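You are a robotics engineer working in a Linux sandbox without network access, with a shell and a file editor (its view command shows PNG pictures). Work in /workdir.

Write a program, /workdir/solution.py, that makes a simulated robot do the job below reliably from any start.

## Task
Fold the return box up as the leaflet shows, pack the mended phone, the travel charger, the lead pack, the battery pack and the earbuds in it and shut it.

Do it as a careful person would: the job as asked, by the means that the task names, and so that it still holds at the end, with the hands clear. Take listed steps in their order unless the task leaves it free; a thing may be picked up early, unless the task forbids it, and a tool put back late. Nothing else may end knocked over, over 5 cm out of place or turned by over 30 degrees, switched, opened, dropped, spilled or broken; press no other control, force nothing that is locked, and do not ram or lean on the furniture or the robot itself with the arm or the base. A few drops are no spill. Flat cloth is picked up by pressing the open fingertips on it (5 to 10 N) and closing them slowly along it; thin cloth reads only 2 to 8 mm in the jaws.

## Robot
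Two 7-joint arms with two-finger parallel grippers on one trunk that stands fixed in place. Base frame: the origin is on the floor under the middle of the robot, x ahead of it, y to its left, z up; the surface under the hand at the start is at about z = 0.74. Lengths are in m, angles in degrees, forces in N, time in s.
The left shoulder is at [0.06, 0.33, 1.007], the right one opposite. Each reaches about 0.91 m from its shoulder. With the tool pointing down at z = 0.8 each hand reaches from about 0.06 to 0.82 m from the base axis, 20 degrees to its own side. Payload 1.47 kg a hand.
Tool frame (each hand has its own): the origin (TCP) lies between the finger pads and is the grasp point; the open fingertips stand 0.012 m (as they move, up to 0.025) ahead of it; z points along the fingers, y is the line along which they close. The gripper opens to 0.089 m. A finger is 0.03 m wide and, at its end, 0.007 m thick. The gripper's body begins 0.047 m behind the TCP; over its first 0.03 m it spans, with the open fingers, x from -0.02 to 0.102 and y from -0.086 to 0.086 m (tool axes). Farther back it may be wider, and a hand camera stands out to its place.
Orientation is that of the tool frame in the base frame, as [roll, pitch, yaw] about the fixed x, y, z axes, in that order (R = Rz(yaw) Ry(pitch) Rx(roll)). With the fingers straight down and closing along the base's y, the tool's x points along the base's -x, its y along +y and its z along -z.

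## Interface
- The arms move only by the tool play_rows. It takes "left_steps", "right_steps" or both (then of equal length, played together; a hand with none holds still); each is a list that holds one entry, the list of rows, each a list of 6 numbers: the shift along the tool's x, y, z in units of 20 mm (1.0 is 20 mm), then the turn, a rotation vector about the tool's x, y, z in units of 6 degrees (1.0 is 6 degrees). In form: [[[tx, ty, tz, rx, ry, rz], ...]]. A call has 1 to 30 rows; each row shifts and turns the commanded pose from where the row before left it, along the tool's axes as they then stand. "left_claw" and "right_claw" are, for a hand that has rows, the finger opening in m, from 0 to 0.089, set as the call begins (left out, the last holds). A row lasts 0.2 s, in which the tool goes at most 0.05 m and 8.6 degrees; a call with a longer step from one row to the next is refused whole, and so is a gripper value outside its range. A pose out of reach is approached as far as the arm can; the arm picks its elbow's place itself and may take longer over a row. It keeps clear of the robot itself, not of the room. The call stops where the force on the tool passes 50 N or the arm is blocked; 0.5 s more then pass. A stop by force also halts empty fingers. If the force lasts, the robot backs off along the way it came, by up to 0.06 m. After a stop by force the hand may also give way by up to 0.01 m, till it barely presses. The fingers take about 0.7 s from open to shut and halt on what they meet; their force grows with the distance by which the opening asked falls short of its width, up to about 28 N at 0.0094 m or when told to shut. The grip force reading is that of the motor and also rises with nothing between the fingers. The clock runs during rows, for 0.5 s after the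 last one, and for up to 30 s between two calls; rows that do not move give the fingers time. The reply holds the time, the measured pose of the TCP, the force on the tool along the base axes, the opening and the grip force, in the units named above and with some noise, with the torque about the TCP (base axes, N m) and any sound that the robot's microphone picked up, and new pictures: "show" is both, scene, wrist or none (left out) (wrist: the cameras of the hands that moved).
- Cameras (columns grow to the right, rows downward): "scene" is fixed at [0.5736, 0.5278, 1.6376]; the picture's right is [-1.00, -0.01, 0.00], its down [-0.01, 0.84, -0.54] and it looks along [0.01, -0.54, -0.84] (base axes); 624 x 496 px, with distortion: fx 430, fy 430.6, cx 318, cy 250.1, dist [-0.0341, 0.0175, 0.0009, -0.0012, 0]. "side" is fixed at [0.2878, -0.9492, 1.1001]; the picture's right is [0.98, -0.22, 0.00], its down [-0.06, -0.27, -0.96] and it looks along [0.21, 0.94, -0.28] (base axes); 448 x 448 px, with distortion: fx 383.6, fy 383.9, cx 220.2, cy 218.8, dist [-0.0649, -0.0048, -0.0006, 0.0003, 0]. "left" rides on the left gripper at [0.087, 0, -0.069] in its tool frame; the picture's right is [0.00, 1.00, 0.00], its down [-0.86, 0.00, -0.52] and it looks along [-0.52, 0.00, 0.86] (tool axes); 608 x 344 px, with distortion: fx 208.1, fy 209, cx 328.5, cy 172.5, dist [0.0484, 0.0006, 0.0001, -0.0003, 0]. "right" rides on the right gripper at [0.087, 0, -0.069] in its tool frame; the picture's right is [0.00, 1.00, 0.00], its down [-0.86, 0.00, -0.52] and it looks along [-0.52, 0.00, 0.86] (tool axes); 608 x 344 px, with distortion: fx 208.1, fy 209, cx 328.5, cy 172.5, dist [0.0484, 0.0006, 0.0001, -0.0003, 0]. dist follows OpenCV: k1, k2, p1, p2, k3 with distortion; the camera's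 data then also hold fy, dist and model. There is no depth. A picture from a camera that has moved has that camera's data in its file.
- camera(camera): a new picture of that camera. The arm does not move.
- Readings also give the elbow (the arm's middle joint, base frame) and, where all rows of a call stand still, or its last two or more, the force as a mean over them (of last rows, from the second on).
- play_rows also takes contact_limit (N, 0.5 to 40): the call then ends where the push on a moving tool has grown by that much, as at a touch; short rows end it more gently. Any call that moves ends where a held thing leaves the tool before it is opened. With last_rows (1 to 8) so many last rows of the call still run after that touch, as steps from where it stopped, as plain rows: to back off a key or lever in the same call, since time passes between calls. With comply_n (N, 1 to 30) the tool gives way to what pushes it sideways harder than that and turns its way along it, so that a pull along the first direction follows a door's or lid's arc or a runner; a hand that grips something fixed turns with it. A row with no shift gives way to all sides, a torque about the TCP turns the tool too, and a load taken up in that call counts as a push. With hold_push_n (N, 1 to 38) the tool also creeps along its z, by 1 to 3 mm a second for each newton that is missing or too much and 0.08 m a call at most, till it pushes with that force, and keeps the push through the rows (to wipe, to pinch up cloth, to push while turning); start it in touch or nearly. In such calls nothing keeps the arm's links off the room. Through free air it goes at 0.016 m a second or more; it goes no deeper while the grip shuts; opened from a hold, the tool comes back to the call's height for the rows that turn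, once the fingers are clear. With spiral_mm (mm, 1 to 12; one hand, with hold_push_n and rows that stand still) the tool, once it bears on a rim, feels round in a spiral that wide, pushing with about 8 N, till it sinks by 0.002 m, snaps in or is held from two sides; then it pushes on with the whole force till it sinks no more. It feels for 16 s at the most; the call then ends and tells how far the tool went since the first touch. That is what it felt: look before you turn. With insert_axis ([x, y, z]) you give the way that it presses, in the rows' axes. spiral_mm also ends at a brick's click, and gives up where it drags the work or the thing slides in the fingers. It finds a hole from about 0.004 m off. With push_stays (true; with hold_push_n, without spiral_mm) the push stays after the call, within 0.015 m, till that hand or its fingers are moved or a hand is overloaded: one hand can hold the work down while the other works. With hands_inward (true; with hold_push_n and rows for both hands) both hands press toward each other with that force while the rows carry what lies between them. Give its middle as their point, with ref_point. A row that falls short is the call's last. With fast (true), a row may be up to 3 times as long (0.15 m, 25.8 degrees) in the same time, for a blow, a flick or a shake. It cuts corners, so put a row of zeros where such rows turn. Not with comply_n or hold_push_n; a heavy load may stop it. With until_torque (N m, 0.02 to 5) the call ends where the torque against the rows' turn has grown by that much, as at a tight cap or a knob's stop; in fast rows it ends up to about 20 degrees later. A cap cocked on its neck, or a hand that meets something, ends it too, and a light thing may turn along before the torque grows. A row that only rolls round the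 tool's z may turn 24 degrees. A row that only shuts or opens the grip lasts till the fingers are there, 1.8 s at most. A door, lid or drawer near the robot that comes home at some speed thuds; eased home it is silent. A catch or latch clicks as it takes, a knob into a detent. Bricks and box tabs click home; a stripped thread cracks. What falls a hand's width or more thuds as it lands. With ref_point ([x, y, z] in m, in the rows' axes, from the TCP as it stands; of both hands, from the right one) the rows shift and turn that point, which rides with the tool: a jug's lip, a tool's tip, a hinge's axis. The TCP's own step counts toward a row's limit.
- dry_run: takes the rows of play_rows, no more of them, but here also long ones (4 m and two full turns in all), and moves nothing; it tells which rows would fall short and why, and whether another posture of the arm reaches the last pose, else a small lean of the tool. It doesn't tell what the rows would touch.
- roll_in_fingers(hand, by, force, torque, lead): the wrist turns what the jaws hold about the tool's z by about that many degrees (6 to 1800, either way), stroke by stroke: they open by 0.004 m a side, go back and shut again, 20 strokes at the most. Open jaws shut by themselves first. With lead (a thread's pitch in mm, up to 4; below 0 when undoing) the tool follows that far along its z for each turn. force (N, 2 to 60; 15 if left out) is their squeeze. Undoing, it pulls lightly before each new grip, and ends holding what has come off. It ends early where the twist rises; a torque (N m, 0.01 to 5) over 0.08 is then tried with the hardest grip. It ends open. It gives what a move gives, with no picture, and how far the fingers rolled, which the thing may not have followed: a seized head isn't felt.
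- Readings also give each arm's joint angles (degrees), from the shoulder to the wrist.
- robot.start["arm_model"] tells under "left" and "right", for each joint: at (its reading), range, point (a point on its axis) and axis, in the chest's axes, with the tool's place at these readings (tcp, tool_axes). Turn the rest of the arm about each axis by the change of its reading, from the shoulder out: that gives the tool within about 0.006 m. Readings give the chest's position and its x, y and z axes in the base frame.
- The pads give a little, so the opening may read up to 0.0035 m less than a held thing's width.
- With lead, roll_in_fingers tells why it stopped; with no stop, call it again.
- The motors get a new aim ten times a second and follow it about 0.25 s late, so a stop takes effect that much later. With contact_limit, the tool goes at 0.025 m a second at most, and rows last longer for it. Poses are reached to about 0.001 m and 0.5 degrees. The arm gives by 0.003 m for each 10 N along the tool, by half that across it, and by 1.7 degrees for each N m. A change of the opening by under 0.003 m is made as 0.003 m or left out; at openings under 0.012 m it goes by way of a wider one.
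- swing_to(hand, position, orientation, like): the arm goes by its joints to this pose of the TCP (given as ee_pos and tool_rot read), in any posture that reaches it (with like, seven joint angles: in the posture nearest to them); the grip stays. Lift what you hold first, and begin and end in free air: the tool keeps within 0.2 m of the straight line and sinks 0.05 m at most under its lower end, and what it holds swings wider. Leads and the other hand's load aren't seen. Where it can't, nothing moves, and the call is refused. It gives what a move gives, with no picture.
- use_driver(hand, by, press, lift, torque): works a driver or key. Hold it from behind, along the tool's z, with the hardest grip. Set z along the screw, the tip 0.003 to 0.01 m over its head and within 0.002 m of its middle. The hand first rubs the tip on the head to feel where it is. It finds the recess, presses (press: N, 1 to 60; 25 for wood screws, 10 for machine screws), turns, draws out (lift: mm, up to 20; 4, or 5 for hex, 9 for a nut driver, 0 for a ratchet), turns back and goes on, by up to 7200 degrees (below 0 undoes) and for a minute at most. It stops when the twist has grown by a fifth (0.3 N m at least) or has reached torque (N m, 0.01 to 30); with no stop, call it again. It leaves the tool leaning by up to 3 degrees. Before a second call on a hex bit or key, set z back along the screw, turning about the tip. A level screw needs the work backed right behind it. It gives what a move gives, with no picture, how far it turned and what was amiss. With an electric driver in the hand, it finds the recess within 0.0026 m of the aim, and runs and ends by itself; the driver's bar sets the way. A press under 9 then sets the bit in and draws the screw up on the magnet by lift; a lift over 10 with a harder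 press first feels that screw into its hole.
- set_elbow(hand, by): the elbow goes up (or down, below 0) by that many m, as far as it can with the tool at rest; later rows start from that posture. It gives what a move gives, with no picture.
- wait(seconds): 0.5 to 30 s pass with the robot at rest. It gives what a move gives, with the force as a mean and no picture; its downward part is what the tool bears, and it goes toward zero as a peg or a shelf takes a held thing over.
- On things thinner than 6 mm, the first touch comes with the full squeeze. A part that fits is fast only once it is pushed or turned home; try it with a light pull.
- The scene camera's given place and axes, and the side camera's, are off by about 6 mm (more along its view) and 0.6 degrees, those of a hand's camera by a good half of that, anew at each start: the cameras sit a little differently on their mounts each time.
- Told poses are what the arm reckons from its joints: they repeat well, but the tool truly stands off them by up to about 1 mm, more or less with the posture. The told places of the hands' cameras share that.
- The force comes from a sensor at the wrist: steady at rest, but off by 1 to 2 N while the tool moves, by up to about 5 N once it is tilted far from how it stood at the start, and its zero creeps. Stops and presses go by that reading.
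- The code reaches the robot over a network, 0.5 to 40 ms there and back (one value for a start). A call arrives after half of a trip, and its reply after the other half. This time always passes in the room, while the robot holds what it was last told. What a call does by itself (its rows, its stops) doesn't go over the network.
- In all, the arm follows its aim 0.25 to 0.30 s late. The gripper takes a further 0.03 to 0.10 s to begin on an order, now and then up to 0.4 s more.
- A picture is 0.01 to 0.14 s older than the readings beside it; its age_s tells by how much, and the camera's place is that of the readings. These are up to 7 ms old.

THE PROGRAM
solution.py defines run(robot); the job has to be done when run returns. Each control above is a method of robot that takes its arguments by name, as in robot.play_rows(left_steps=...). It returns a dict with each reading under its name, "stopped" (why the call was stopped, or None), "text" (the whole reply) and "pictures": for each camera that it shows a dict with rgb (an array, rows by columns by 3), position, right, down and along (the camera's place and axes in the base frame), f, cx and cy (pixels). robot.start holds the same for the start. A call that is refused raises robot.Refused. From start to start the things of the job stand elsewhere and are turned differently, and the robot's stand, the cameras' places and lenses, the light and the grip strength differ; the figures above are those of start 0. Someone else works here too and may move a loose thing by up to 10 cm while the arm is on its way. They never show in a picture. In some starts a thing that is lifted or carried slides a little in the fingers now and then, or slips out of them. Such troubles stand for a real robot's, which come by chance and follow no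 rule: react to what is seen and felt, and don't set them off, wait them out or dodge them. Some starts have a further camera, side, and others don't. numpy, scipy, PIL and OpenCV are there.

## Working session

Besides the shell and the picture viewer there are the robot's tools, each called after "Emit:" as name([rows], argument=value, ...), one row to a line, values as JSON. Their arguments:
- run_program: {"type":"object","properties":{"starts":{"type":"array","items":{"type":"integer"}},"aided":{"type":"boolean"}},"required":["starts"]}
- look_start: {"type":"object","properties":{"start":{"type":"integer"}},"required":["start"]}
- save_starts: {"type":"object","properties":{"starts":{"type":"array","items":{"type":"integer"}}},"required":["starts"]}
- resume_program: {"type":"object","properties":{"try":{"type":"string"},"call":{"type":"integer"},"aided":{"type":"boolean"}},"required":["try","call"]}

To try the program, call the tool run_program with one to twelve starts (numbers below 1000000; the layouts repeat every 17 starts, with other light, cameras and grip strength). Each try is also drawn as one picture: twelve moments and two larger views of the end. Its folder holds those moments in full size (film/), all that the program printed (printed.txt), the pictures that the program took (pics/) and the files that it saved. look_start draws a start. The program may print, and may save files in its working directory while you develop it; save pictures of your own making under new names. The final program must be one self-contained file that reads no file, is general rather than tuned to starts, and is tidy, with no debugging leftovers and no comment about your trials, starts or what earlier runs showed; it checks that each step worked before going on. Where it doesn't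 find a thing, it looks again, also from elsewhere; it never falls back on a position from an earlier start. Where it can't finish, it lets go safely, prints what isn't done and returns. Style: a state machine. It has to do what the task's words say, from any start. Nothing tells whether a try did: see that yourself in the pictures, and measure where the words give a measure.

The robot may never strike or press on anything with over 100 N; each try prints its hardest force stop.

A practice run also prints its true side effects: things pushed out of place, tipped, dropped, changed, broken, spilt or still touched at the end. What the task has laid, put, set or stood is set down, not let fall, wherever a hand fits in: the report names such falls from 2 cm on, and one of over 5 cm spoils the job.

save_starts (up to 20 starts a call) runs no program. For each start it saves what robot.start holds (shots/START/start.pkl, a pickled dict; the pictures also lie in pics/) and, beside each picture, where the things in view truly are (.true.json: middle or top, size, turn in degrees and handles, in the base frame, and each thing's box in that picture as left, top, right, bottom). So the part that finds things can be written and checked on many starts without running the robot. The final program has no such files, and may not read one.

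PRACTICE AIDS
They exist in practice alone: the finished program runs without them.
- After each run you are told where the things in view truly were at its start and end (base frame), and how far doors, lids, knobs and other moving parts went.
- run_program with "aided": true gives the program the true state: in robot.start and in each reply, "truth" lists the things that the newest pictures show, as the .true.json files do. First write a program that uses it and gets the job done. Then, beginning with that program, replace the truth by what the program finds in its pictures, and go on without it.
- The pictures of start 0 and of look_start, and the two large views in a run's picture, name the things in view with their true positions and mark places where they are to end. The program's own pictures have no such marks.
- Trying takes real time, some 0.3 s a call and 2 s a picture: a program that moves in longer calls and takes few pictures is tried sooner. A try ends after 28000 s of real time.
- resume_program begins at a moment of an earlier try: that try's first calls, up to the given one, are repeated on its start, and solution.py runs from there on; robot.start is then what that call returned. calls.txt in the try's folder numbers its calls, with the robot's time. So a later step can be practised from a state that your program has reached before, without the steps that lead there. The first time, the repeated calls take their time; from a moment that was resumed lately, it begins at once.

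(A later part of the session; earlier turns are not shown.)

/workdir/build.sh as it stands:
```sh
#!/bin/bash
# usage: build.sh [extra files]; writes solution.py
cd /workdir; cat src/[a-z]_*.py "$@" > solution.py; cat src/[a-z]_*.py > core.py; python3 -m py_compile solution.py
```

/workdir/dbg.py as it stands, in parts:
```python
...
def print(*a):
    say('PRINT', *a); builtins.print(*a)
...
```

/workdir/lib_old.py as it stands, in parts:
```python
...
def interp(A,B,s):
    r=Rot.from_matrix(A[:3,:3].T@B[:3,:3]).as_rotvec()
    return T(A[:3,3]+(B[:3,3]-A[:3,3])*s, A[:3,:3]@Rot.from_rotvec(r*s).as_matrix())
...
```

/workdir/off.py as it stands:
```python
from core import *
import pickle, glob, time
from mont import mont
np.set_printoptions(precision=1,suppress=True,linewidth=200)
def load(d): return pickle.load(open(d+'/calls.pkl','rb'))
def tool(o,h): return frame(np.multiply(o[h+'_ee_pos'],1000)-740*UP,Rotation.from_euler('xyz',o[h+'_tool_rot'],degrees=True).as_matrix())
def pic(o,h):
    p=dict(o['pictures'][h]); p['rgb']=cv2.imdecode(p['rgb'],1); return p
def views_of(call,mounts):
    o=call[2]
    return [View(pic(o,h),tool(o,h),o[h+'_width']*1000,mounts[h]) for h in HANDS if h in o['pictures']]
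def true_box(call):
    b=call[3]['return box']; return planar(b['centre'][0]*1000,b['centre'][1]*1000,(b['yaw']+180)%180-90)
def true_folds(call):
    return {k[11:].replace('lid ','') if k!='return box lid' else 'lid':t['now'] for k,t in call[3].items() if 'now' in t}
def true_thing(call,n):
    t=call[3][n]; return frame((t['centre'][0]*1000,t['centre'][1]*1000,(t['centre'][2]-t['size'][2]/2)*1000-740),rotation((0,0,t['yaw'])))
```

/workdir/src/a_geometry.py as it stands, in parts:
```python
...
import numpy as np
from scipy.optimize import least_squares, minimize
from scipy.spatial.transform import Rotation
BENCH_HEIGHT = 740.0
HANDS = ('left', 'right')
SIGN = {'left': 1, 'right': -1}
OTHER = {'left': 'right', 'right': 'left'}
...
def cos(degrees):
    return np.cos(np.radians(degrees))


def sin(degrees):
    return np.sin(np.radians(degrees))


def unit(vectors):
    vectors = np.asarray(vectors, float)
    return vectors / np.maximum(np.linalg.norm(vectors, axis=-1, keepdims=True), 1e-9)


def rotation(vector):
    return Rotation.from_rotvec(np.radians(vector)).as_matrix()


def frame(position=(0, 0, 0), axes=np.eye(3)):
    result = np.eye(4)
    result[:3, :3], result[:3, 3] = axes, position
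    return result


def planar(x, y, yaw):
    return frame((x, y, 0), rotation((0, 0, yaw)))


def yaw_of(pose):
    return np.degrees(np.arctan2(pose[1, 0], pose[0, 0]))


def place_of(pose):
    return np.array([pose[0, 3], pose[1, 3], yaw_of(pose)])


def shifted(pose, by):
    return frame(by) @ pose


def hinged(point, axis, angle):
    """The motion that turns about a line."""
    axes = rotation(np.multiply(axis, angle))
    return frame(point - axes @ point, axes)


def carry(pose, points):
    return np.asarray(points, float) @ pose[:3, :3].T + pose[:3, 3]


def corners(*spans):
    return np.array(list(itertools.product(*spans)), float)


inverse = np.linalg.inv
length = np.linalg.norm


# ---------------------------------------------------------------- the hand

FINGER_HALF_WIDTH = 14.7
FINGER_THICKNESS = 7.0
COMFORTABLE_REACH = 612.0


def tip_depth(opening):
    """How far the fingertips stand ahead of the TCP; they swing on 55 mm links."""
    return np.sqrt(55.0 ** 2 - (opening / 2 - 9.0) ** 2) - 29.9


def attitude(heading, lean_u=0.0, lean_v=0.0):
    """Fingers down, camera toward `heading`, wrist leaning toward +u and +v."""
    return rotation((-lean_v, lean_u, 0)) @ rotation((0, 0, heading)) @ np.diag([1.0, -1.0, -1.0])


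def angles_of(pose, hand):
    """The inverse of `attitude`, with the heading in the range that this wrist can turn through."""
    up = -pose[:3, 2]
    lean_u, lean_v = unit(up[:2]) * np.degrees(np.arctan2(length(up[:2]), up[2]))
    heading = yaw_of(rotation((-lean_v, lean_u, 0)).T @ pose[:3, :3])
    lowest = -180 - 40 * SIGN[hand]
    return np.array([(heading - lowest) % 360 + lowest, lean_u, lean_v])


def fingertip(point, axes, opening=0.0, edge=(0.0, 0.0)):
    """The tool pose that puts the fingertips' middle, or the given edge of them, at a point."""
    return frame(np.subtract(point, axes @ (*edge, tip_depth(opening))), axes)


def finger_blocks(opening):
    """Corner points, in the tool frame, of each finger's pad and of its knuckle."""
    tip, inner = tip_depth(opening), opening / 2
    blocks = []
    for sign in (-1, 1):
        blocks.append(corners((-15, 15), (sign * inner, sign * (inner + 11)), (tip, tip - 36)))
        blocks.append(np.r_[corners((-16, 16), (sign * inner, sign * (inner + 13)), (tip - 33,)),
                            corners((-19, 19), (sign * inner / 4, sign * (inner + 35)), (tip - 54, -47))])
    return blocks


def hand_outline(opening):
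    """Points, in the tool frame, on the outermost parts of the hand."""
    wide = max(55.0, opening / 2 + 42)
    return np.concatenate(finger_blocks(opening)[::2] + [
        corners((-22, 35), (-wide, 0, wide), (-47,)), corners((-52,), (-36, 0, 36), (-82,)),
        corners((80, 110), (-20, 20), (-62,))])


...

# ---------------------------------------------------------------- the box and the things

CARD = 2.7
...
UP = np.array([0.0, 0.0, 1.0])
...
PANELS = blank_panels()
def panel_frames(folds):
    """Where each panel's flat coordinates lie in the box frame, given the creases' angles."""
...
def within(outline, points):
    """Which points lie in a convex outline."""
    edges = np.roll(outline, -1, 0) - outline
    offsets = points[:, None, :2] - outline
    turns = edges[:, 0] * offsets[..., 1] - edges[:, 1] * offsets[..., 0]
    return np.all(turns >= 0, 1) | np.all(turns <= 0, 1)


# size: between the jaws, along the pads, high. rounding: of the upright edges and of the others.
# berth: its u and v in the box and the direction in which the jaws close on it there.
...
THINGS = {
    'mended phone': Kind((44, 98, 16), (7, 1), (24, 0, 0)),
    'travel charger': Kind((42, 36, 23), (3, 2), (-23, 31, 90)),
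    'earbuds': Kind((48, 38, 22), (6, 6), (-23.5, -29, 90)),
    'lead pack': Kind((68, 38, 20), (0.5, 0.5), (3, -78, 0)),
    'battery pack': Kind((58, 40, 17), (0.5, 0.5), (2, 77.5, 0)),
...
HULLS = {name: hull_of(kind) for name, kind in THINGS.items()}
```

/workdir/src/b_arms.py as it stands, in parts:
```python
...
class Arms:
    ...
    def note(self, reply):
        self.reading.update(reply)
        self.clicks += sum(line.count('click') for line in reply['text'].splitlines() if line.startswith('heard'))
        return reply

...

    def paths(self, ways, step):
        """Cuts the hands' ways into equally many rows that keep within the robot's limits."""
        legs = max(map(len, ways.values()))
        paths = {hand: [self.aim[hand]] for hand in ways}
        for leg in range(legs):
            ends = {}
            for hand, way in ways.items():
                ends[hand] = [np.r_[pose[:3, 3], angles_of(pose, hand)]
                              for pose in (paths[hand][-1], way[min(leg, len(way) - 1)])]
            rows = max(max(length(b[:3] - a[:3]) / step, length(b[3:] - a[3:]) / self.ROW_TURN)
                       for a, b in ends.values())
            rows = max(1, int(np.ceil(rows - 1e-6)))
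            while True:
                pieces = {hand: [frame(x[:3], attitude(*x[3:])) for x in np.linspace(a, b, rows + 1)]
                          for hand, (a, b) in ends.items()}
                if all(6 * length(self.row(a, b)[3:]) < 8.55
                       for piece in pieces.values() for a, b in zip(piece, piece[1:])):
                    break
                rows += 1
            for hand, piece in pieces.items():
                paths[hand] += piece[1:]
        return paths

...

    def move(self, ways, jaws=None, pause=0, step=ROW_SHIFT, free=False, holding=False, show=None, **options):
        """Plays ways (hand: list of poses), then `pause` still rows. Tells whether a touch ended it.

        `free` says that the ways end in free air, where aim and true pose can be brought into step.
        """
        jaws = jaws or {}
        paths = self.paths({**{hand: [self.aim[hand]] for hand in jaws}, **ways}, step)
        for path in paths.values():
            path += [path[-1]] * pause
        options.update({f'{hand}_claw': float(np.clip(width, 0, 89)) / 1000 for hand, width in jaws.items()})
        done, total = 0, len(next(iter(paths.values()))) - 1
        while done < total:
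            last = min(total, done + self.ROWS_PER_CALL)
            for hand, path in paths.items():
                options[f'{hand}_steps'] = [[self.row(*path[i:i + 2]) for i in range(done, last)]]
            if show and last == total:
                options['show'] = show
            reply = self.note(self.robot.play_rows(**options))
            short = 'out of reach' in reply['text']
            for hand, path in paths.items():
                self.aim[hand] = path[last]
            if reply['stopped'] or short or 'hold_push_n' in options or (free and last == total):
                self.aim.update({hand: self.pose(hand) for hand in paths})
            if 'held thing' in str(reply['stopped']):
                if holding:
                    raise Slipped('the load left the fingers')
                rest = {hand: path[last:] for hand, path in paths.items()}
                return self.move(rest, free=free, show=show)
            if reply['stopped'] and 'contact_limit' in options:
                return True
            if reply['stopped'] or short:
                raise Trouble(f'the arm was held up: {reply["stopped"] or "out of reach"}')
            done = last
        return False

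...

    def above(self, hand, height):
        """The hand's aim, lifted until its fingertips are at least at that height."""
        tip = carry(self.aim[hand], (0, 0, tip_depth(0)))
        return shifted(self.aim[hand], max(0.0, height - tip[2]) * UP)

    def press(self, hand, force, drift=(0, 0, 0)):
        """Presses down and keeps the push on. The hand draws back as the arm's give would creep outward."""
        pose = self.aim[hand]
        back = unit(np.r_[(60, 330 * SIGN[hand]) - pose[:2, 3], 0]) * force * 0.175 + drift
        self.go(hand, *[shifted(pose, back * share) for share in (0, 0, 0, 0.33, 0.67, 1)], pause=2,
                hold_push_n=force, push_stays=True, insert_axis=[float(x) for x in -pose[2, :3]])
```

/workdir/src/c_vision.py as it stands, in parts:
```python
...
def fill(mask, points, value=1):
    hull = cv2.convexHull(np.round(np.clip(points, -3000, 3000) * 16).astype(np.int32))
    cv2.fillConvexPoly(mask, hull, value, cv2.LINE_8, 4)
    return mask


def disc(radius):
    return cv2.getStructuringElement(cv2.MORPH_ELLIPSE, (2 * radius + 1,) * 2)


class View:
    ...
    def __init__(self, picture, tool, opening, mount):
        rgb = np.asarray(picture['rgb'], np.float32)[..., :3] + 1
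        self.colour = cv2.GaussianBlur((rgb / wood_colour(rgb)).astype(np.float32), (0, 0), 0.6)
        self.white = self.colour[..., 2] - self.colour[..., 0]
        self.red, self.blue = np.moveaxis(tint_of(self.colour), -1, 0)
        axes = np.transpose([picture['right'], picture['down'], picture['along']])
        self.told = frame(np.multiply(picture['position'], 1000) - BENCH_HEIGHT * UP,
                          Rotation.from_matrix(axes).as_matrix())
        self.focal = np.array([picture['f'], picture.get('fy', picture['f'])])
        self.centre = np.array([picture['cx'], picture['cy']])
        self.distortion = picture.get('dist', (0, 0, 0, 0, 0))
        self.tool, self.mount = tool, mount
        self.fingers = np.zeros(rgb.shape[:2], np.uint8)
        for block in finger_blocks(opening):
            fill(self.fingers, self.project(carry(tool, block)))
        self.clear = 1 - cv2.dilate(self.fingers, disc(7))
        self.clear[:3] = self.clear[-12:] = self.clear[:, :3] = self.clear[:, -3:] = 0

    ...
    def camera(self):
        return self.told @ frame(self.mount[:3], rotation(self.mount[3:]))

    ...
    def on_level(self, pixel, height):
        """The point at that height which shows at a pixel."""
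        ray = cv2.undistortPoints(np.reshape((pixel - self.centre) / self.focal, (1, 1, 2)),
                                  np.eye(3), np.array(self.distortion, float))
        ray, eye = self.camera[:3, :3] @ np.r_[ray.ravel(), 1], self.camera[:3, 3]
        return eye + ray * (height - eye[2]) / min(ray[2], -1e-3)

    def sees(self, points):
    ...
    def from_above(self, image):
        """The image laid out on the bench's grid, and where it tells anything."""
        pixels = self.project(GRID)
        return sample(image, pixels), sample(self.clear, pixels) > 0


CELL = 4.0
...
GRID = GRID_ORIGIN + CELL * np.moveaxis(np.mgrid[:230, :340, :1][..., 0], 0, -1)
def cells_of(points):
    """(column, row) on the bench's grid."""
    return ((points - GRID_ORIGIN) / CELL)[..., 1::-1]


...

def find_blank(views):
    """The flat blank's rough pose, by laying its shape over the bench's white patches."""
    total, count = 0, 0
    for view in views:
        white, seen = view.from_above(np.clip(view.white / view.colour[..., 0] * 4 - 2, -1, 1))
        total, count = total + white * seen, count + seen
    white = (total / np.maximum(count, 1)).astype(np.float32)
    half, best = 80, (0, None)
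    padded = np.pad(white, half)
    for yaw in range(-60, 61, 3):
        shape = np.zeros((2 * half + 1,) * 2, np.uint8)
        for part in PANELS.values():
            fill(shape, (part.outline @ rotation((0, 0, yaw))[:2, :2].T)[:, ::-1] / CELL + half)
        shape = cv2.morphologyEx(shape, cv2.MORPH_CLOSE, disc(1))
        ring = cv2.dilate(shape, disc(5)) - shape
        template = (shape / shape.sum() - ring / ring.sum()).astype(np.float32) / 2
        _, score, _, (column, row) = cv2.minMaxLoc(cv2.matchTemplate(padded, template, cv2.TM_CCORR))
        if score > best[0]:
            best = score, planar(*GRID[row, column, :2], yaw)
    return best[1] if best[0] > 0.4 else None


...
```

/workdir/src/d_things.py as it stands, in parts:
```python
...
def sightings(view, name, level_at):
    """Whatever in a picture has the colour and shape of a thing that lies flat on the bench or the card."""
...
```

View /workdir/v/a.png

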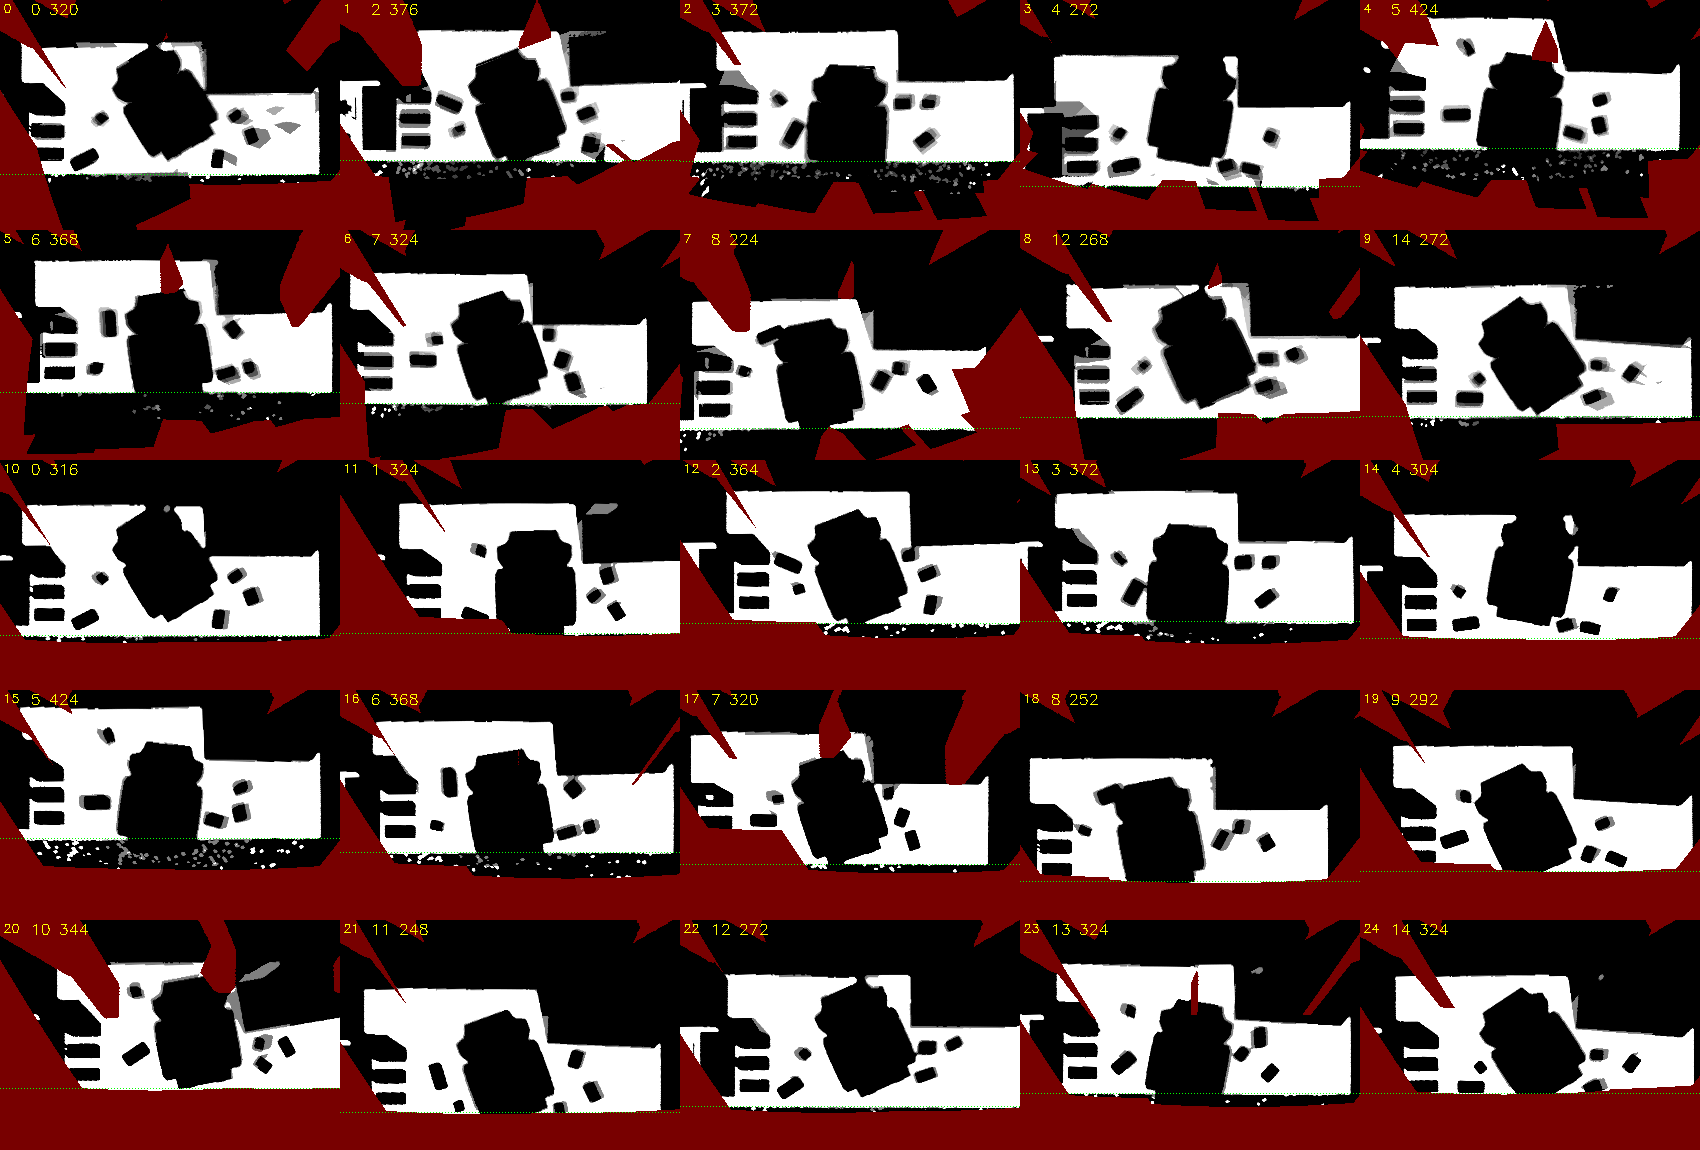

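```bash
cd /workdir && python3 - <<'E'
import re
p='src/a_geometry.py'; s=open(p).read()
s=s.replace('''def planar(x, y, yaw):
    return frame((x, y, 0), rotation((0, 0, yaw)))
''','''def planar(x, y, yaw):
    return frame((x, y, 0), ((cos(yaw), -sin(yaw), 0), (sin(yaw), cos(yaw), 0), (0, 0, 1)))
''')
s=s.replace('''def carry(pose, points):
    return np.asarray(points, float) @ pose[:3, :3].T + pose[:3, 3]


def corners(*spans):
    return np.array(list(itertools.product(*spans)), float)

''','''def carry(pose, points):
    """Points taken along by a pose, or by each of a stack of poses."""
    origin = pose[:3, 3] if pose.ndim == 2 else pose[..., None, :3, 3]
    return np.asarray(points, float) @ np.swapaxes(pose[..., :3, :3], -1, -2) + origin


def corners(*spans):
    return np.array(list(itertools.product(*spans)), float)


def lattice(spans, pitch):
    """Points that fill a block, its corners among them."""
    return corners(*(np.linspace(a, b, 1 + int(np.ceil(abs(b - a) / pitch))) for a, b in spans))


def gap(points, pose, low, high):
    """The distance of points from a block, negative inside it."""
    local = carry(inverse(pose), points)
    beyond = np.maximum(low - local, local - high)
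    return length(np.maximum(beyond, 0), axis=-1) + np.minimum(beyond.max(-1), 0)


def excess(value, limit):
    return np.maximum(value - limit, 0)

''')
s=s.replace('''COMFORTABLE_REACH = 612.0
''','''EASY_REACH = 615.0
EASY_TWIST = 152.0
SHOULDERS = {hand: np.array([60.0, 330.0 * sign, 1007 - BENCH_HEIGHT]) for hand, sign in SIGN.items()}
''')
s=s.replace('''def angles_of(pose, hand):''','''def bearing(poses, hand):
    """The direction from the shoulder to the tool."""
    way = poses[..., :3, 3] - SHOULDERS[hand]
    return np.degrees(np.arctan2(way[..., 1], way[..., 0]))


def twist(poses, hand):
    """How far the wrist is turned from the middle of its range."""
    heading = np.degrees(np.arctan2(poses[..., 1, 0], poses[..., 0, 0]))
    return (heading - bearing(poses, hand) + 180) % 360 - 180


def angles_of(pose, hand):''')
s=s.replace("lowest = -180 - 40 * SIGN[hand]","lowest = bearing(pose, hand) - 180")
a=s.index('def hand_outline'); b=s.index('# ---------------------------------------------------------------- the box and')
s=s[:a]+'''def hand_outline(opening, pitch):
    """Points, in the tool frame, that fill the fingers, the gripper's body and the camera."""
    tip, inner = tip_depth(opening), opening / 2
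    wide = max(55.0, inner + 42)
    blocks = [((-19, 19), (-inner - 33, inner + 33), (tip - 54, tip - 64)),
              ((-22, 35), (-wide, wide), (-47, -82)), ((-52, 0), (-36, 36), (-82, -120)),
              ((50, 110), (-20, 20), (-62, -100))]
    for sign in (-1, 1):
        blocks += [((-15, 15), (sign * inner, sign * (inner + 8)), (tip, tip - 20)),
                   ((-15, 15), (sign * inner, sign * (inner + 13)), (tip - 30, tip - 42))]
    return np.concatenate([lattice(block, pitch) for block in blocks])


def stretch(poses, hand):
    """The distance from the shoulder to the wrist joint that tool poses ask for."""
    along = poses[..., :3, 2]
    arm = poses[..., :3, 3] - 247 * along - SHOULDERS[hand]
    across = unit(arm - along * np.sum(arm * along, -1, keepdims=True))
    return length(arm - 76 * across, axis=-1)


def strain(poses, hand, spare=0.0):
    """By how much tool poses go beyond what the arm does with ease."""
    return excess(stretch(poses, hand), EASY_REACH - spare) + excess(abs(twist(poses, hand)), EASY_TWIST - spare / 2)


'''+s[b:]
s=s.replace('''# size: between the jaws''','''def box_points(folds):
    """Points spread over all panels, in the box frame."""
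    frames, points = panel_frames(folds), []
    for name, part in PANELS.items():
        grid = lattice(zip(part.outline.min(0), part.outline.max(0)), 25)
        flat = np.r_[grid[within(part.outline, grid)], part.outline]
        points.append(carry(frames[name], np.c_[flat, np.full(len(flat), CARD / 2)]))
    return np.concatenate(points)


def box_blocks(box, folds):
    """Each panel but the floor as a block: pose, low corner, high corner."""
    frames = panel_frames(folds)
    return [(box @ frames[name], np.r_[part.outline.min(0), 0], np.r_[part.outline.max(0), CARD])
            for name, part in PANELS.items() if part.parent]


# size: between the jaws''')
s=s.rstrip('\n')+'''


def thing_block(name, pose):
    size = np.array(THINGS[name].size, float)
    return pose, size * (-0.5, -0.5, 0), size * (0.5, 0.5, 1)


def berth_of(name):
    return shifted(planar(*THINGS[name].berth), CARD * UP)


def mismatch(pose, other):
    """How far apart two poses of a thing are, and how far turned; a half turn counts as none."""
    x, y, yaw = place_of(inverse(pose) @ other)
    return np.hypot(x, y), abs((yaw + 90) % 180 - 90)
'''
open(p,'w').write(s)

p='src/b_arms.py'; s=open(p).read()
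s=s.replace('''    def above(self, hand, height):
        """The hand's aim, lifted until its fingertips are at least at that height."""
        tip = carry(self.aim[hand], (0, 0, tip_depth(0)))
        return shifted(self.aim[hand], max(0.0, height - tip[2]) * UP)
''','''    def swing(self, hand, pose):
        """Goes to a pose by the joints, which leaves the elbow up and the wrist unwound."""
        like = [15 - SIGN[hand] * bearing(pose, hand), 5, -15, 115, 0, 60, SIGN[hand] * twist(pose, hand)]
        self.note(self.robot.swing_to(
            hand=hand, position=((pose[:3, 3] + BENCH_HEIGHT * UP) / 1000).tolist(), like=[float(x) for x in like],
            orientation=Rotation.from_matrix(pose[:3, :3]).as_euler('xyz', degrees=True).tolist()))
        self.aim[hand] = self.pose(hand)

    def is_cramped(self, hand):
        joints = self.reading[f'{hand}_joint angles']
        return joints[1] < -50 or abs(joints[2]) > 70 or abs(joints[4]) > 80

    def above(self, hand, height):
        return raised(self.aim[hand], height)
''')
s=s.replace("back = unit(np.r_[(60, 330 * SIGN[hand]) - pose[:2, 3], 0]) * force * 0.175 + drift","back = unit((SHOULDERS[hand] - pose[:3, 3]) * (1, 1, 0)) * force * 0.175 + drift")
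s=s.replace('''    def paths(self''','''    def picture(self, hand):
        return self.note(self.robot.camera(camera=hand))['pictures'][hand]

    def paths(self''')
s=s.replace("""free=False, holding=False, show=None, **options)""","""free=False, holding=False, **options)""")
s=s.replace("""            if show and last == total:
                options['show'] = show
""","").replace("return self.move(rest, free=free, show=show)","return self.move(rest, free=free)")
open(p,'w').write(s)

p='src/a_geometry.py'; s=open(p).read()
s=s.replace('''def finger_blocks(opening):''','''def raised(pose, height):
    """A tool pose, lifted until its fingertips are at least at that height."""
    return shifted(pose, excess(height, carry(pose, (0, 0, tip_depth(0)))[2]) * UP)


def finger_blocks(opening):''')
open(p,'w').write(s)

p='src/c_vision.py'; s=open(p).read()
s=s.replace('''        """The point at that height which shows at a pixel."""
        ray = cv2.undistortPoints(np.reshape((pixel - self.centre) / self.focal, (1, 1, 2)),
                                  np.eye(3), np.array(self.distortion, float))
        ray, eye = self.camera[:3, :3] @ np.r_[ray.ravel(), 1], self.camera[:3, 3]
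        return eye + ray * (height - eye[2]) / min(ray[2], -1e-3)
''','''        """The points at that height which show at pixels."""
        ray = cv2.undistortPoints(np.reshape((pixel - self.centre) / self.focal, (-1, 1, 2)),
                                  np.eye(3), np.array(self.distortion, float)).reshape(np.shape(pixel))
        ray, eye = np.insert(ray, 2, 1, -1) @ self.camera[:3, :3].T, self.camera[:3, 3]
        return eye + ray * (height - eye[2]) / np.minimum(ray[..., 2:], -1e-3)
''')
s=s.replace('''        self.red, self.blue =''','''        self.card = np.clip(self.white / self.colour[..., 0] * 4 - 2, -1, 1)
        self.red, self.blue =''')
s=s.replace('''def find_blank(views):
    """The flat blank's rough pose, by laying its shape over the bench's white patches."""''','''def find_box(views, folds):
    """The box's rough pose, by laying its shape over the bench's white patches."""''')
s=s.replace("view.from_above(np.clip(view.white / view.colour[..., 0] * 4 - 2, -1, 1))","view.from_above(view.card)")
s=s.replace('''        for part in PANELS.values():
            fill(shape, (part.outline @ rotation((0, 0, yaw))[:2, :2].T)[:, ::-1] / CELL + half)
''','''        for outline in panel_outlines(planar(0, 0, yaw), folds):
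            fill(shape, outline[:, 1::-1] / CELL + half)
''')
s=s.replace('''def find_box(''','''def panel_outlines(box, folds):
    frames = panel_frames(folds)
    return [carry(box @ frames[name], np.insert(part.outline, 2, CARD / 2, 1)) for name, part in PANELS.items()]


def find_box(''')
open(p,'w').write(s)
E
cat > src/e_bench.py <<'E'


# ---------------------------------------------------------------- the bench

class Bench:
    """The bench's front edge and back wall, and the room that its furnishings leave."""

    LEAFLET_SLANT = 0.45
    STAND_FRONT = 175.0

    def __init__(self, views, box, things):
        total, count = 0, 0
        for view in views:
            wood = (abs(view.red) < 0.07) & (abs(view.blue) < 0.12) & (view.colour[..., 1] > 0.3)
            wood = cv2.morphologyEx(cv2.medianBlur(wood.astype(np.uint8), 3), cv2.MORPH_OPEN, disc(3))
            wood, seen = view.from_above(wood.astype(np.float32))
            total, count = total + wood * seen, count + seen
        share = total / np.maximum(count, 1)
        rise = np.convolve(np.sum(share > 0.7, 1), (1, 1, 1, -1, -1, -1), 'same')
        front = np.argmax(rise[:100])
        self.edge, self.wall = GRID[[front, front + 110 + np.argmin(rise[front + 110:])], 0, 0]
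        loose = np.zeros(share.shape, np.uint8)
        for outline in panel_outlines(box, {}) + [carry(pose, HULLS[name] * 1.3) for name, pose in things.items()]:
            fill(loose, cells_of(outline))
        free = (share > 0.15) | (cv2.dilate(loose, disc(3)) > 0) | (GRID[..., 0] < self.edge + 12)
        free = cv2.morphologyEx(free.astype(np.uint8), cv2.MORPH_CLOSE, disc(2))
        self.distance = CELL * np.subtract(*(cv2.distanceTransform(mask, cv2.DIST_L2, 5) for mask in (free, 1 - free)))

    def room(self, points):
        """How far points are from the furnishings. The leaflet leans back, which gives more room higher up."""
        cells = cells_of(points - points[..., 2:] * (self.LEAFLET_SLANT, 0, 0)).round().astype(int)
        row, column = (np.clip(cells[..., 1 - axis], 0, size - 1) for axis, size in enumerate(self.distance.shape))
        return np.minimum(self.distance[row, column], self.wall - points[..., 0])
E
cat > src/f_steps.py <<'E'


# ---------------------------------------------------------------- tool poses in the box frame

class Crease:
    """The tool poses that put a fingertip's edge against the panel beyond a crease."""

    def __init__(self, point, outward, span, heading):
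        self.point, self.span = np.r_[point, 0.0], span
        self.outward, self.axes = np.array([cos(outward), sin(outward), 0]), attitude(heading)

    def at(self, out, height, opening=0.0):
        edge = -(self.outward @ self.axes)[:2] * (FINGER_HALF_WIDTH, FINGER_THICKNESS + opening / 2)
        return fingertip(self.point + out * self.outward + height * UP, self.axes, opening, edge)

    def arc(self, angle, radius):
        return self.at(radius * cos(angle), radius * sin(angle) + np.interp(angle, (60, 180), (0, CARD)))

    def beside(self, height):
        return self.at(self.span + 6, height)


# One hand works the crease while the other holds the blank down at `hold`, with a `drift` that
# readies it for the worker's push. Card springs back, so a panel is bent well past its place.
Fold = namedtuple('Fold', 'hand crease hold force drift preload peak')
FOLDS = {
    'front wall': Fold('left', Crease((-61.5, 62.5), 180, 101, 90),
                       fingertip((20, -50, 0), attitude(0, 0, -14)), 30, (-2, 0, 0), 8, None),
    'flap': Fold('left', Crease((221.4, 10), 0, 39, 90),
                 fingertip((125, 0, 0), attitude(-90, -25)), 30, (2, 0, 0), 14, 110),
    **{f'{hand} {part}': Fold(hand, Crease((u, v * sign), 90 * sign, span, -90 * sign),
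                              fingertip((hold_u, -hold_v * sign, 0), attitude(0, 0, -12 * sign)),
                              28, (0, 2 * sign, 0), 12, 160)
       for hand, sign in SIGN.items()
       for part, u, v, span, hold_u, hold_v in (('side', -15, 111.5, 47.2, 20, 62), ('wing', 179, 107.5, 38, 175, 58))},
}
EARS = {'front': -1, 'back': 1}
LID_HINGE = np.array([61.5, 0, 48.6])
LID_DEPTH = 112.7
FLAP_DEPTH = 39.0
TUCK_OPENING = 70.0
WALL_PRESS = fingertip((-58, 0, 55), attitude(0))
SIDE_GRIP = frame((0, 111.5, 42), attitude(0))
WING_GRIP = frame((168, 106, 31), attitude(0))
FLOOR_HOLD = fingertip((20, -20, 0), attitude(-90, -10, -15))
LOOKOUT = {hand: fingertip((50, 120 * sign, 190), attitude(0, -20)) for hand, sign in SIGN.items()}
REST = {hand: fingertip((400, 300 * sign, 220), attitude(0)) for hand, sign in SIGN.items()}


def behind_ear(hand, ear, angle):
    """The pose in which the fingers lie against the outside of an upright side's ear at that angle."""
    sign, end = SIGN[hand], EARS[ear]
    axes = attitude(-sign * (90 if ear == 'front' else 135), 0, -4 * sign)
    along = np.array([end * cos(angle), -sign * sin(angle), 0])
    outward = np.array([end * sin(angle), sign * cos(angle), 0])
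    fingers = np.r_[corners((-15, 15), (-7, 7), (0,)), corners((-15, 15), (-11, 11), (-35,))] @ axes.T
    root = np.array([58 * end, 111.5 * sign, 10.4])
    return fingertip(root + 36 * along + (CARD / 2 - np.min(fingers @ outward)) * outward, axes)


def astride(near, far, height):
    """The pose in which the open jaws stand on both sides of the front wall."""
    return fingertip(((near + far) / 2, 62.5, height), attitude(90), far - near)


def lid_pusher(u, height, lean=0):
    return fingertip((u, 20, height), attitude(0, 0, lean), edge=(-FINGER_HALF_WIDTH, 0))


def on_lid(angle, radius):
    """The pose that holds the lid at that angle from the upright, leaning aside for the other hand."""
    u, _, height = LID_HINGE + rotation((0, -angle, 0)) @ (CARD / 2, 0, radius)
    return lid_pusher(u, height, min(25, angle / 2))


def tucker(u, height, lean=0):
    return fingertip((u, 0, height), attitude(180, lean), TUCK_OPENING, (-FINGER_HALF_WIDTH, 0))


def lifted_wing(angle, rise=0.0):
    return hinged(PANELS['back wall'].hinge, (0, -1, 0), angle) @ shifted(WING_GRIP, rise * UP)


# ---------------------------------------------------------------- the steps of the job

State = enum.Enum('State', 'SURVEY LOOK PARK SLIDE SIDE FRONT_WALL FOLD RAISE_LID PACK SHUT RECOVER DONE')

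# folds: the angle at which the step leaves each crease, and the least that counts as done.
# poses: the (hand, pose) pairs for which the step needs reach and room.
Step = namedtuple('Step', 'name state folds poses')


def fold_poses(name):
    hand, crease, hold = FOLDS[name][:3]
    return [(hand, crease.beside(0)), (hand, crease.beside(80)), (OTHER[hand], hold)]


def side_step(hand):
    sweeps = [(hand, behind_ear(hand, ear, angle)) for ear in EARS for angle in (-55, -25, 10, 60)]
    return Step(f'{hand} side', State.SIDE,
                {f'{hand} side': (90, 70), **{f'{hand} {ear} ear': (78, 50) for ear in EARS}},
                fold_poses(f'{hand} side') + sweeps)


SHUT_POSES = [('left', lid_pusher(205, 160)), ('left', lid_pusher(205, 70)), ('left', lifted_wing(0)),
              ('right', tucker(-90, 40, -22)), ('right', tucker(-85, 78))]
STEPS = [
    side_step('left'), side_step('right'),
    Step('front wall', State.FRONT_WALL, {'front wall': (89.5, 78), 'wall top': (86, 65), 'inner wall': (94, 65)},
         fold_poses('front wall')),
    *(Step(name, State.FOLD, {name: angles}, fold_poses(name))
      for name, angles in (('left wing', (94, 78)), ('right wing', (94, 78)), ('flap', (53, 35)))),
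    Step('raising the lid', State.RAISE_LID, {'back wall': (37, 24)}, SHUT_POSES),
    Step('packing', State.PACK, {}, SHUT_POSES),
    Step('shutting the lid', State.SHUT, {'back wall': (88, 80), 'lid': (92, 82), 'flap': (86, 70)}, SHUT_POSES),
]
E
cat > src/g_plans.py <<'E'


# ---------------------------------------------------------------- where to work on the box

HAND_CORNERS = hand_outline(0, 200)
SHUT_HAND = hand_outline(0, 12)


def hindrance(boxes, step, bench, spare=0.0):
    """For each pose of the box, by how much it lacks the reach, room and support that a step needs."""
    worst = 0
    for hand, pose in step.poses:
        tools = boxes @ pose
        points = carry(tools, HAND_CORNERS)
        cramped = excess(10 + spare, bench.room(points).min(1)) + excess(bench.STAND_FRONT + spare, tools[:, 0, 3])
        worst = np.maximum(worst, strain(tools, hand, spare) + cramped)
    front = carry(boxes, corners((-61.5,), (-111.5, 0, 111.5), (0,)))[..., 0] - bench.edge
    return worst + excess(np.add((-35, 4, -35), spare / 2), front).max(1)


def sweep_of(box, place, folds):
    """The points that the box, and the fingers which slide it, pass through on the way to a place."""
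    points = np.r_[box_points(folds), carry(SIDE_GRIP, hand_outline(30, 30))]
    way = np.array([planar(*values) for values in np.linspace(place_of(box), place_of(place), 9)])
    return carry(way, points).reshape(-1, 3)


def work_zone(box, place, folds, step):
    """The points near the bench that have to be free of things for a step done at a place."""
    points = [carry(place @ pose, SHUT_HAND) for _, pose in step.poses]
    points = np.concatenate(points + ([] if place is box else [sweep_of(box, place, folds)]))
    return points[points[:, 2] < 40]


def in_the_way(zone, things):
    return [name for name, pose in things.items() if len(zone) and gap(zone, *thing_block(name, pose)).min() < 7]


def choose_place(box, folds, steps, bench, things):
    """Where the box should lie for the next step: as it lies if that will do, else where most steps can be done."""
    if hindrance(box[None], steps[0], bench)[0] < 1:
        return box
    moves = corners(np.arange(-160, 61, 10), np.arange(-80, 201, 20), np.arange(-50, 51, 5))
    boxes = np.array([planar(*values) for values in place_of(box) + moves])
    cost = 3 * hindrance(boxes, steps[0], bench, 8) + length(moves * (1, 1, 2), axis=1) / 25
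    best = np.argsort(cost)[:1200]
    boxes, cost, card = boxes[best], cost[best], carry(boxes[best], box_points(folds))
    cost += 3 * (excess(15, bench.room(card).min(1)) + excess(bench.STAND_FRONT + 20, card[..., 0].min(1)))
    for step in steps[1:]:
        cost += np.minimum(hindrance(boxes, step, bench, 5), 12) / 3
    best = np.argsort(cost)[:60]
    moved = [len(in_the_way(work_zone(box, place, folds, steps[0]), things)) for place in boxes[best]]
    place = boxes[best[np.argmin(cost[best] + 3 * np.array(moved))]]
    return box if length((place_of(place) - place_of(box)) * (1, 1, 3)) < 8 else place


# ---------------------------------------------------------------- how to carry a thing

# grip: the tool's pose in the thing's frame. goal: the thing's pose once it is set down.
Transfer = namedtuple('Transfer', 'cost hand width grip goal')
HOVER_HEIGHT = 62.0
APPROACH_HEIGHT = 120.0


def grips_of(name):
    """The ways to take a thing from above, upright or tilted about the line on which the jaws close."""
    width, depth, height = THINGS[name].size
    for heading, across, cost in ((90, width, 0), (-90, width, 0), (0, depth, 2), (180, depth, 2)):
        for tilt in (0, -14, 14, -28, 28) if across < 75 else ():
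            axes = attitude(heading, tilt * cos(heading), tilt * sin(heading))
            level = height - 11 if across > 60 else 5
            yield cost + abs(tilt) / 5, across, fingertip((0, 0, level + 12 * abs(sin(tilt))), axes, across)


def awkwardness(hand, tool, opening, bench, blocks):
    """By how much a hand that comes down to a pose lacks reach and room."""
    tools = np.array([tool, raised(tool, HOVER_HEIGHT), raised(tool, APPROACH_HEIGHT)])
    points = carry(tools[:2], hand_outline(opening, 14)).reshape(-1, 3)
    nearest = min(gap(points, *block).min() for block in blocks)
    return (strain(tools, hand).max() + stretch(tool, hand) / 200 + excess(10, bench.room(points).min())
            + excess(7, nearest) + 3 * excess(1, nearest))


def plan_transfer(name, pose, goals, bench, blocks):
    """The easiest way to bring a thing to one of the goals, which come with a cost each."""
    picks = sorted(((cost + awkwardness(hand, pose @ grip, width + 16, bench, blocks), hand, width, grip)
                    for cost, width, grip in grips_of(name) for hand in HANDS), key=lambda pick: pick[0])
    best = Transfer(np.inf, *[None] * 4)
    for (cost, hand, width, grip), (extra, goal) in itertools.product(picks, goals):
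        if cost + extra < best.cost - 2:
            total = cost + extra + awkwardness(hand, goal @ grip, width + 5, bench, blocks)
            best = min(best, Transfer(total, hand, width, grip, goal), key=lambda transfer: transfer.cost)
    return best


def parking_goals(name, pose, box, zone, bench, others):
    """Free spots on a thing's side of the box, the better the nearer they are and the farther from the zone."""
    radius = length(THINGS[name].size[:2]) / 2
    spots = GRID[::5, ::5].reshape(-1, 3)
    same_side = carry(inverse(box), spots)[:, 1] * carry(inverse(box), pose[:3, 3])[1] > 0
    spots = spots[same_side & (spots[:, 0] > bench.edge + radius + 15) & (bench.room(spots) > radius + 25)]
    distance = cKDTree(zone[:, :2]).query(spots[:, :2])[0] - radius
    cost = (excess(100, distance) / 8 + excess(25, distance) + length(spots - pose[:3, 3], axis=1) / 80
            + excess(spots[:, 0], 620) / 10)
    for block in others:
        cost += excess(radius + 30, gap(spots, *block))
    return [(cost[index] + extra, planar(*spots[index, :2], yaw)) for index in np.argsort(cost)[:8]
            for extra, yaw in ((0, yaw_of(pose)), *((1, yaw_of(box) + turn) for turn in (0, 90, 180, 270)))]
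E
sed -i 's/^from scipy.optimize import least_squares, minimize/from scipy.optimize import least_squares\nfrom scipy.spatial import cKDTree/' src/a_geometry.py
cat >> src/d_things.py <<'E'


def find_thing(views, name, level_at):
    """A thing's pose: the nearest sighting among those that agree best, or None."""
    found = [(sighting, length(sighting.pose[:3, 3] - view.camera[:3, 3]))
             for view in views for sighting in sightings(view, name, level_at)]

    def merit(entry):
        votes = sum((other.support - 0.6) * other.share for other, _ in found
                    if mismatch(other.pose, entry[0].pose)[0] < 20)
        return votes + entry[0].support * entry[0].share - entry[1] / 1000

    return max(found, key=merit)[0].pose if found else None
E
./build.sh && cat > t6.py <<'E'
from off import *
for d in sorted(glob.glob('runs/036_start*'))[:12]:
    c=load(d)
    if len(c)<5: continue
    m={h:np.zeros(6) for h in HANDS}
    vs=sum((views_of(c[i],m) for i in (0,1,3,4)),[])
    box=true_box(c[0]); things={n:true_thing(c[4],n) for n in THINGS}
    b=Bench(vs,box,things); folds={}
    print(int(d[14:])%17,'edge',b.edge,b.wall,place_of(box))
    for i,st in enumerate(STEPS):
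        t0=time.time()
        place=box if i==0 else choose_place(box,folds,STEPS[i:],b,things)
        zone=work_zone(box,place,folds,st); w=in_the_way(zone,things)
        h=hindrance(place[None],st,b)[0]
        o=''
        for n in w:
            others=[thing_block(k,p) for k,p in things.items() if k!=n]
            z=np.r_[zone,carry(box,box_points(folds)),carry(place,box_points({}))]
            tr=plan_transfer(n,things[n],parking_goals(n,things[n],box,z,b,others),b,others+box_blocks(box,folds))
            o+=f' park {n[:4]} {place_of(things[n])}->{place_of(tr.goal)} c{tr.cost:.0f}{tr.hand[0]}'; things[n]=tr.goal
        if st.state==State.PACK:
            for n in THINGS:
                others=[thing_block(k,p) for k,p in things.items() if k!=n]
                tr=plan_transfer(n,things[n],[(0,box@berth_of(n)@planar(0,0,t)) for t in (0,180)],b,others+box_blocks(box,folds))
                o+=f' | {n[:4]} c{tr.cost:.0f}{tr.hand[0]} w{tr.width} {angles_of(things[n]@tr.grip,tr.hand).round()} {angles_of(inverse(box)@tr.goal@tr.grip,tr.hand)[0]:.0f}'; things[n]=tr.goal
        if place is not box or o or h>0: print('   ',st.name,'' if place is box else f'slide {place_of(place)}',f'h{h:.0f}',o,f'{time.time()-t0:.1f}s')
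        box=place; folds.update({k:v[0] for k,v in st.folds.items()})
E
python3 t6.py
```

```text
0 edge 320.0 836.0 [567.   0.  31.]
    right side slide [447.  80.  11.] h0  0.6s
    packing  h0  | mend c3l w44 [117.  -0.  -0.] -270 | trav c16l w42 [40. -0. -0.] -180 | earb c7r w48 [35. -0. -0.] 180 | lead c4r w68 [82. -0. -0.] 90 | batt c4r w58 [111.  -0.  -0.] 90 0.5s
2 edge 376.0 896.0 [544. -44.  22.]
    right side  h0  park earb [ 633. -231.  -83.]->[ 620. -380.  -83.] c9r 0.2s
    front wall slide [ 474. -104.   62.] h0  0.4s
    right wing slide [ 454. -144.   92.] h0  0.4s
    packing  h0  | mend c5l w44 [-113.   -0.   -0.] -270 | trav c5l w42 [-163.   -0.   -0.] -180 | earb c9r w48 [  7. -14.  -2.] -0 | lead c4r w68 [80. -0. -0.] 270 | batt c4r w58 [23. -0. -0.] 90 0.5s
3 edge 372.0 892.0 [490.   8.  -3.]
    left side  h0  park mend [486. 217.  61.]->[500. 300.  -3.] c13l 0.1s
    flap slide [440.  28.  17.] h0  0.4s
    packing  h0  | mend c4l w44 [-93.  -0.  -0.] -90 | trav c4l w42 [-51.  -0.  -0.] -180 | earb c7r w48 [-2. -0. -0.] -0 | lead c4r w68 [38. -0. -0.] 90 | batt c5r w58 [ 2. -0. -0.] 270 0.5s
4 edge 276.0 792.0 [527.  -4. -10.]
    left wing slide [437.  16.  15.] h0  0.4s
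    packing  h0  | mend c3l w44 [-82.  -0.  -0.] -270 | trav c4l w42 [-125.   -0.   -0.] -180 | earb c6r w48 [69. -0. -0.] 0 | lead c3r w68 [168.  -0.  -0.] 90 | batt c4r w58 [16. -0. -0.] 90 0.5s
5 edge 420.0 944.0 [533.  39.  -8.]
    left side  h0  park mend [ 560.  284. -178.]->[ 620.  340. -178.] c9l 0.1s
    right side  h0  park lead [ 488. -175. -106.]->[ 480. -380. -106.] c6r 0.1s
    left wing slide [523.  39.  -3.] h0  0.4s
    flap slide [513.  39.  37.] h0  0.4s
    raising the lid slide [523.  39.  67.] h0  0.4s
    packing  h0  | mend c5l w44 [-88.  -0.  -0.] -90 | trav c19l w42 [-61. -14.  24.] -180 | earb c7r w48 [18. -0. -0.] 180 | lead c5r w68 [-16.  -0.  -0.] 90 | batt c4r w58 [102.  -0.  -0.] 90 0.5s
6 edge 372.0 896.0 [506.  -4.   9.]
    left wing  h0  park mend [641. 231.  93.]->[580. 300.  93.] c11l 0.1s
    flap slide [456.  56.  19.] h0  0.4s
    packing  h0  | mend c6l w44 [ 3. -0. -0.] -90 | trav c4l w42 [-8. -0. -0.] -180 | earb c6r w48 [-76.  -0.  -0.] -0 | lead c4r w68 [17. -0. -0.] 270 | batt c5r w58 [-49.  -0.  -0.] 90 0.5s
7 edge 324.0 840.0 [498.  29.  19.]
    front wall slide [408.  49.   4.] h0  0.4s
    packing  h0  | mend c4l w44 [89. -0. -0.] -270 | trav c4l w42 [ 7. -0. -0.] -180 | earb c13r w48 [-92.  -0.  -0.] 0 | lead c3r w68 [108.  -0.  -0.] 90 | batt c4r w58 [-110.   -0.   -0.] 90 0.5s
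8 edge 220.0 740.0 [393. 117.  11.]
    front wall  h0  0.0s
    packing  h0  | mend c4l w44 [112.  -0.  -0.] -90 | trav c17l w42 [160.  26. -10.] -180 | earb c7r w48 [81. -0. -0.] 180 | lead c4r w68 [-118.   -0.   -0.] 90 | batt c4r w58 [121.  -0.  -0.] 90 0.5s
12 edge 268.0 792.0 [500. -79.  24.]
    front wall slide [410. -19.  -1.] h0  0.4s
    flap slide [400. -19.   9.] h0  0.4s
    packing  h0  | mend c3l w44 [-56.  -0.  -0.] -270 | trav c7l w42 [43. 10. 10.] 0 | earb c6r w48 [-154.   -0.   -0.] 180 | lead c3r w68 [19. -0. -0.] 90 | batt c4r w58 [ 0. -0. -0.] 90 0.5s
14 edge 272.0 792.0 [473. -32.  33.]
    right side slide [393.  28.  -2.] h0  0.6s
    packing  h0  | mend c3l w44 [-92.  -0.  -0.] -270 | trav c3l w42 [129.  -0.  -0.] -180 | earb c6r w48 [-6. -0. -0.] 0 | lead c3r w68 [22. -0. -0.] 90 | batt c4r w58 [-127.   -0.   -0.] 90 0.5s
```

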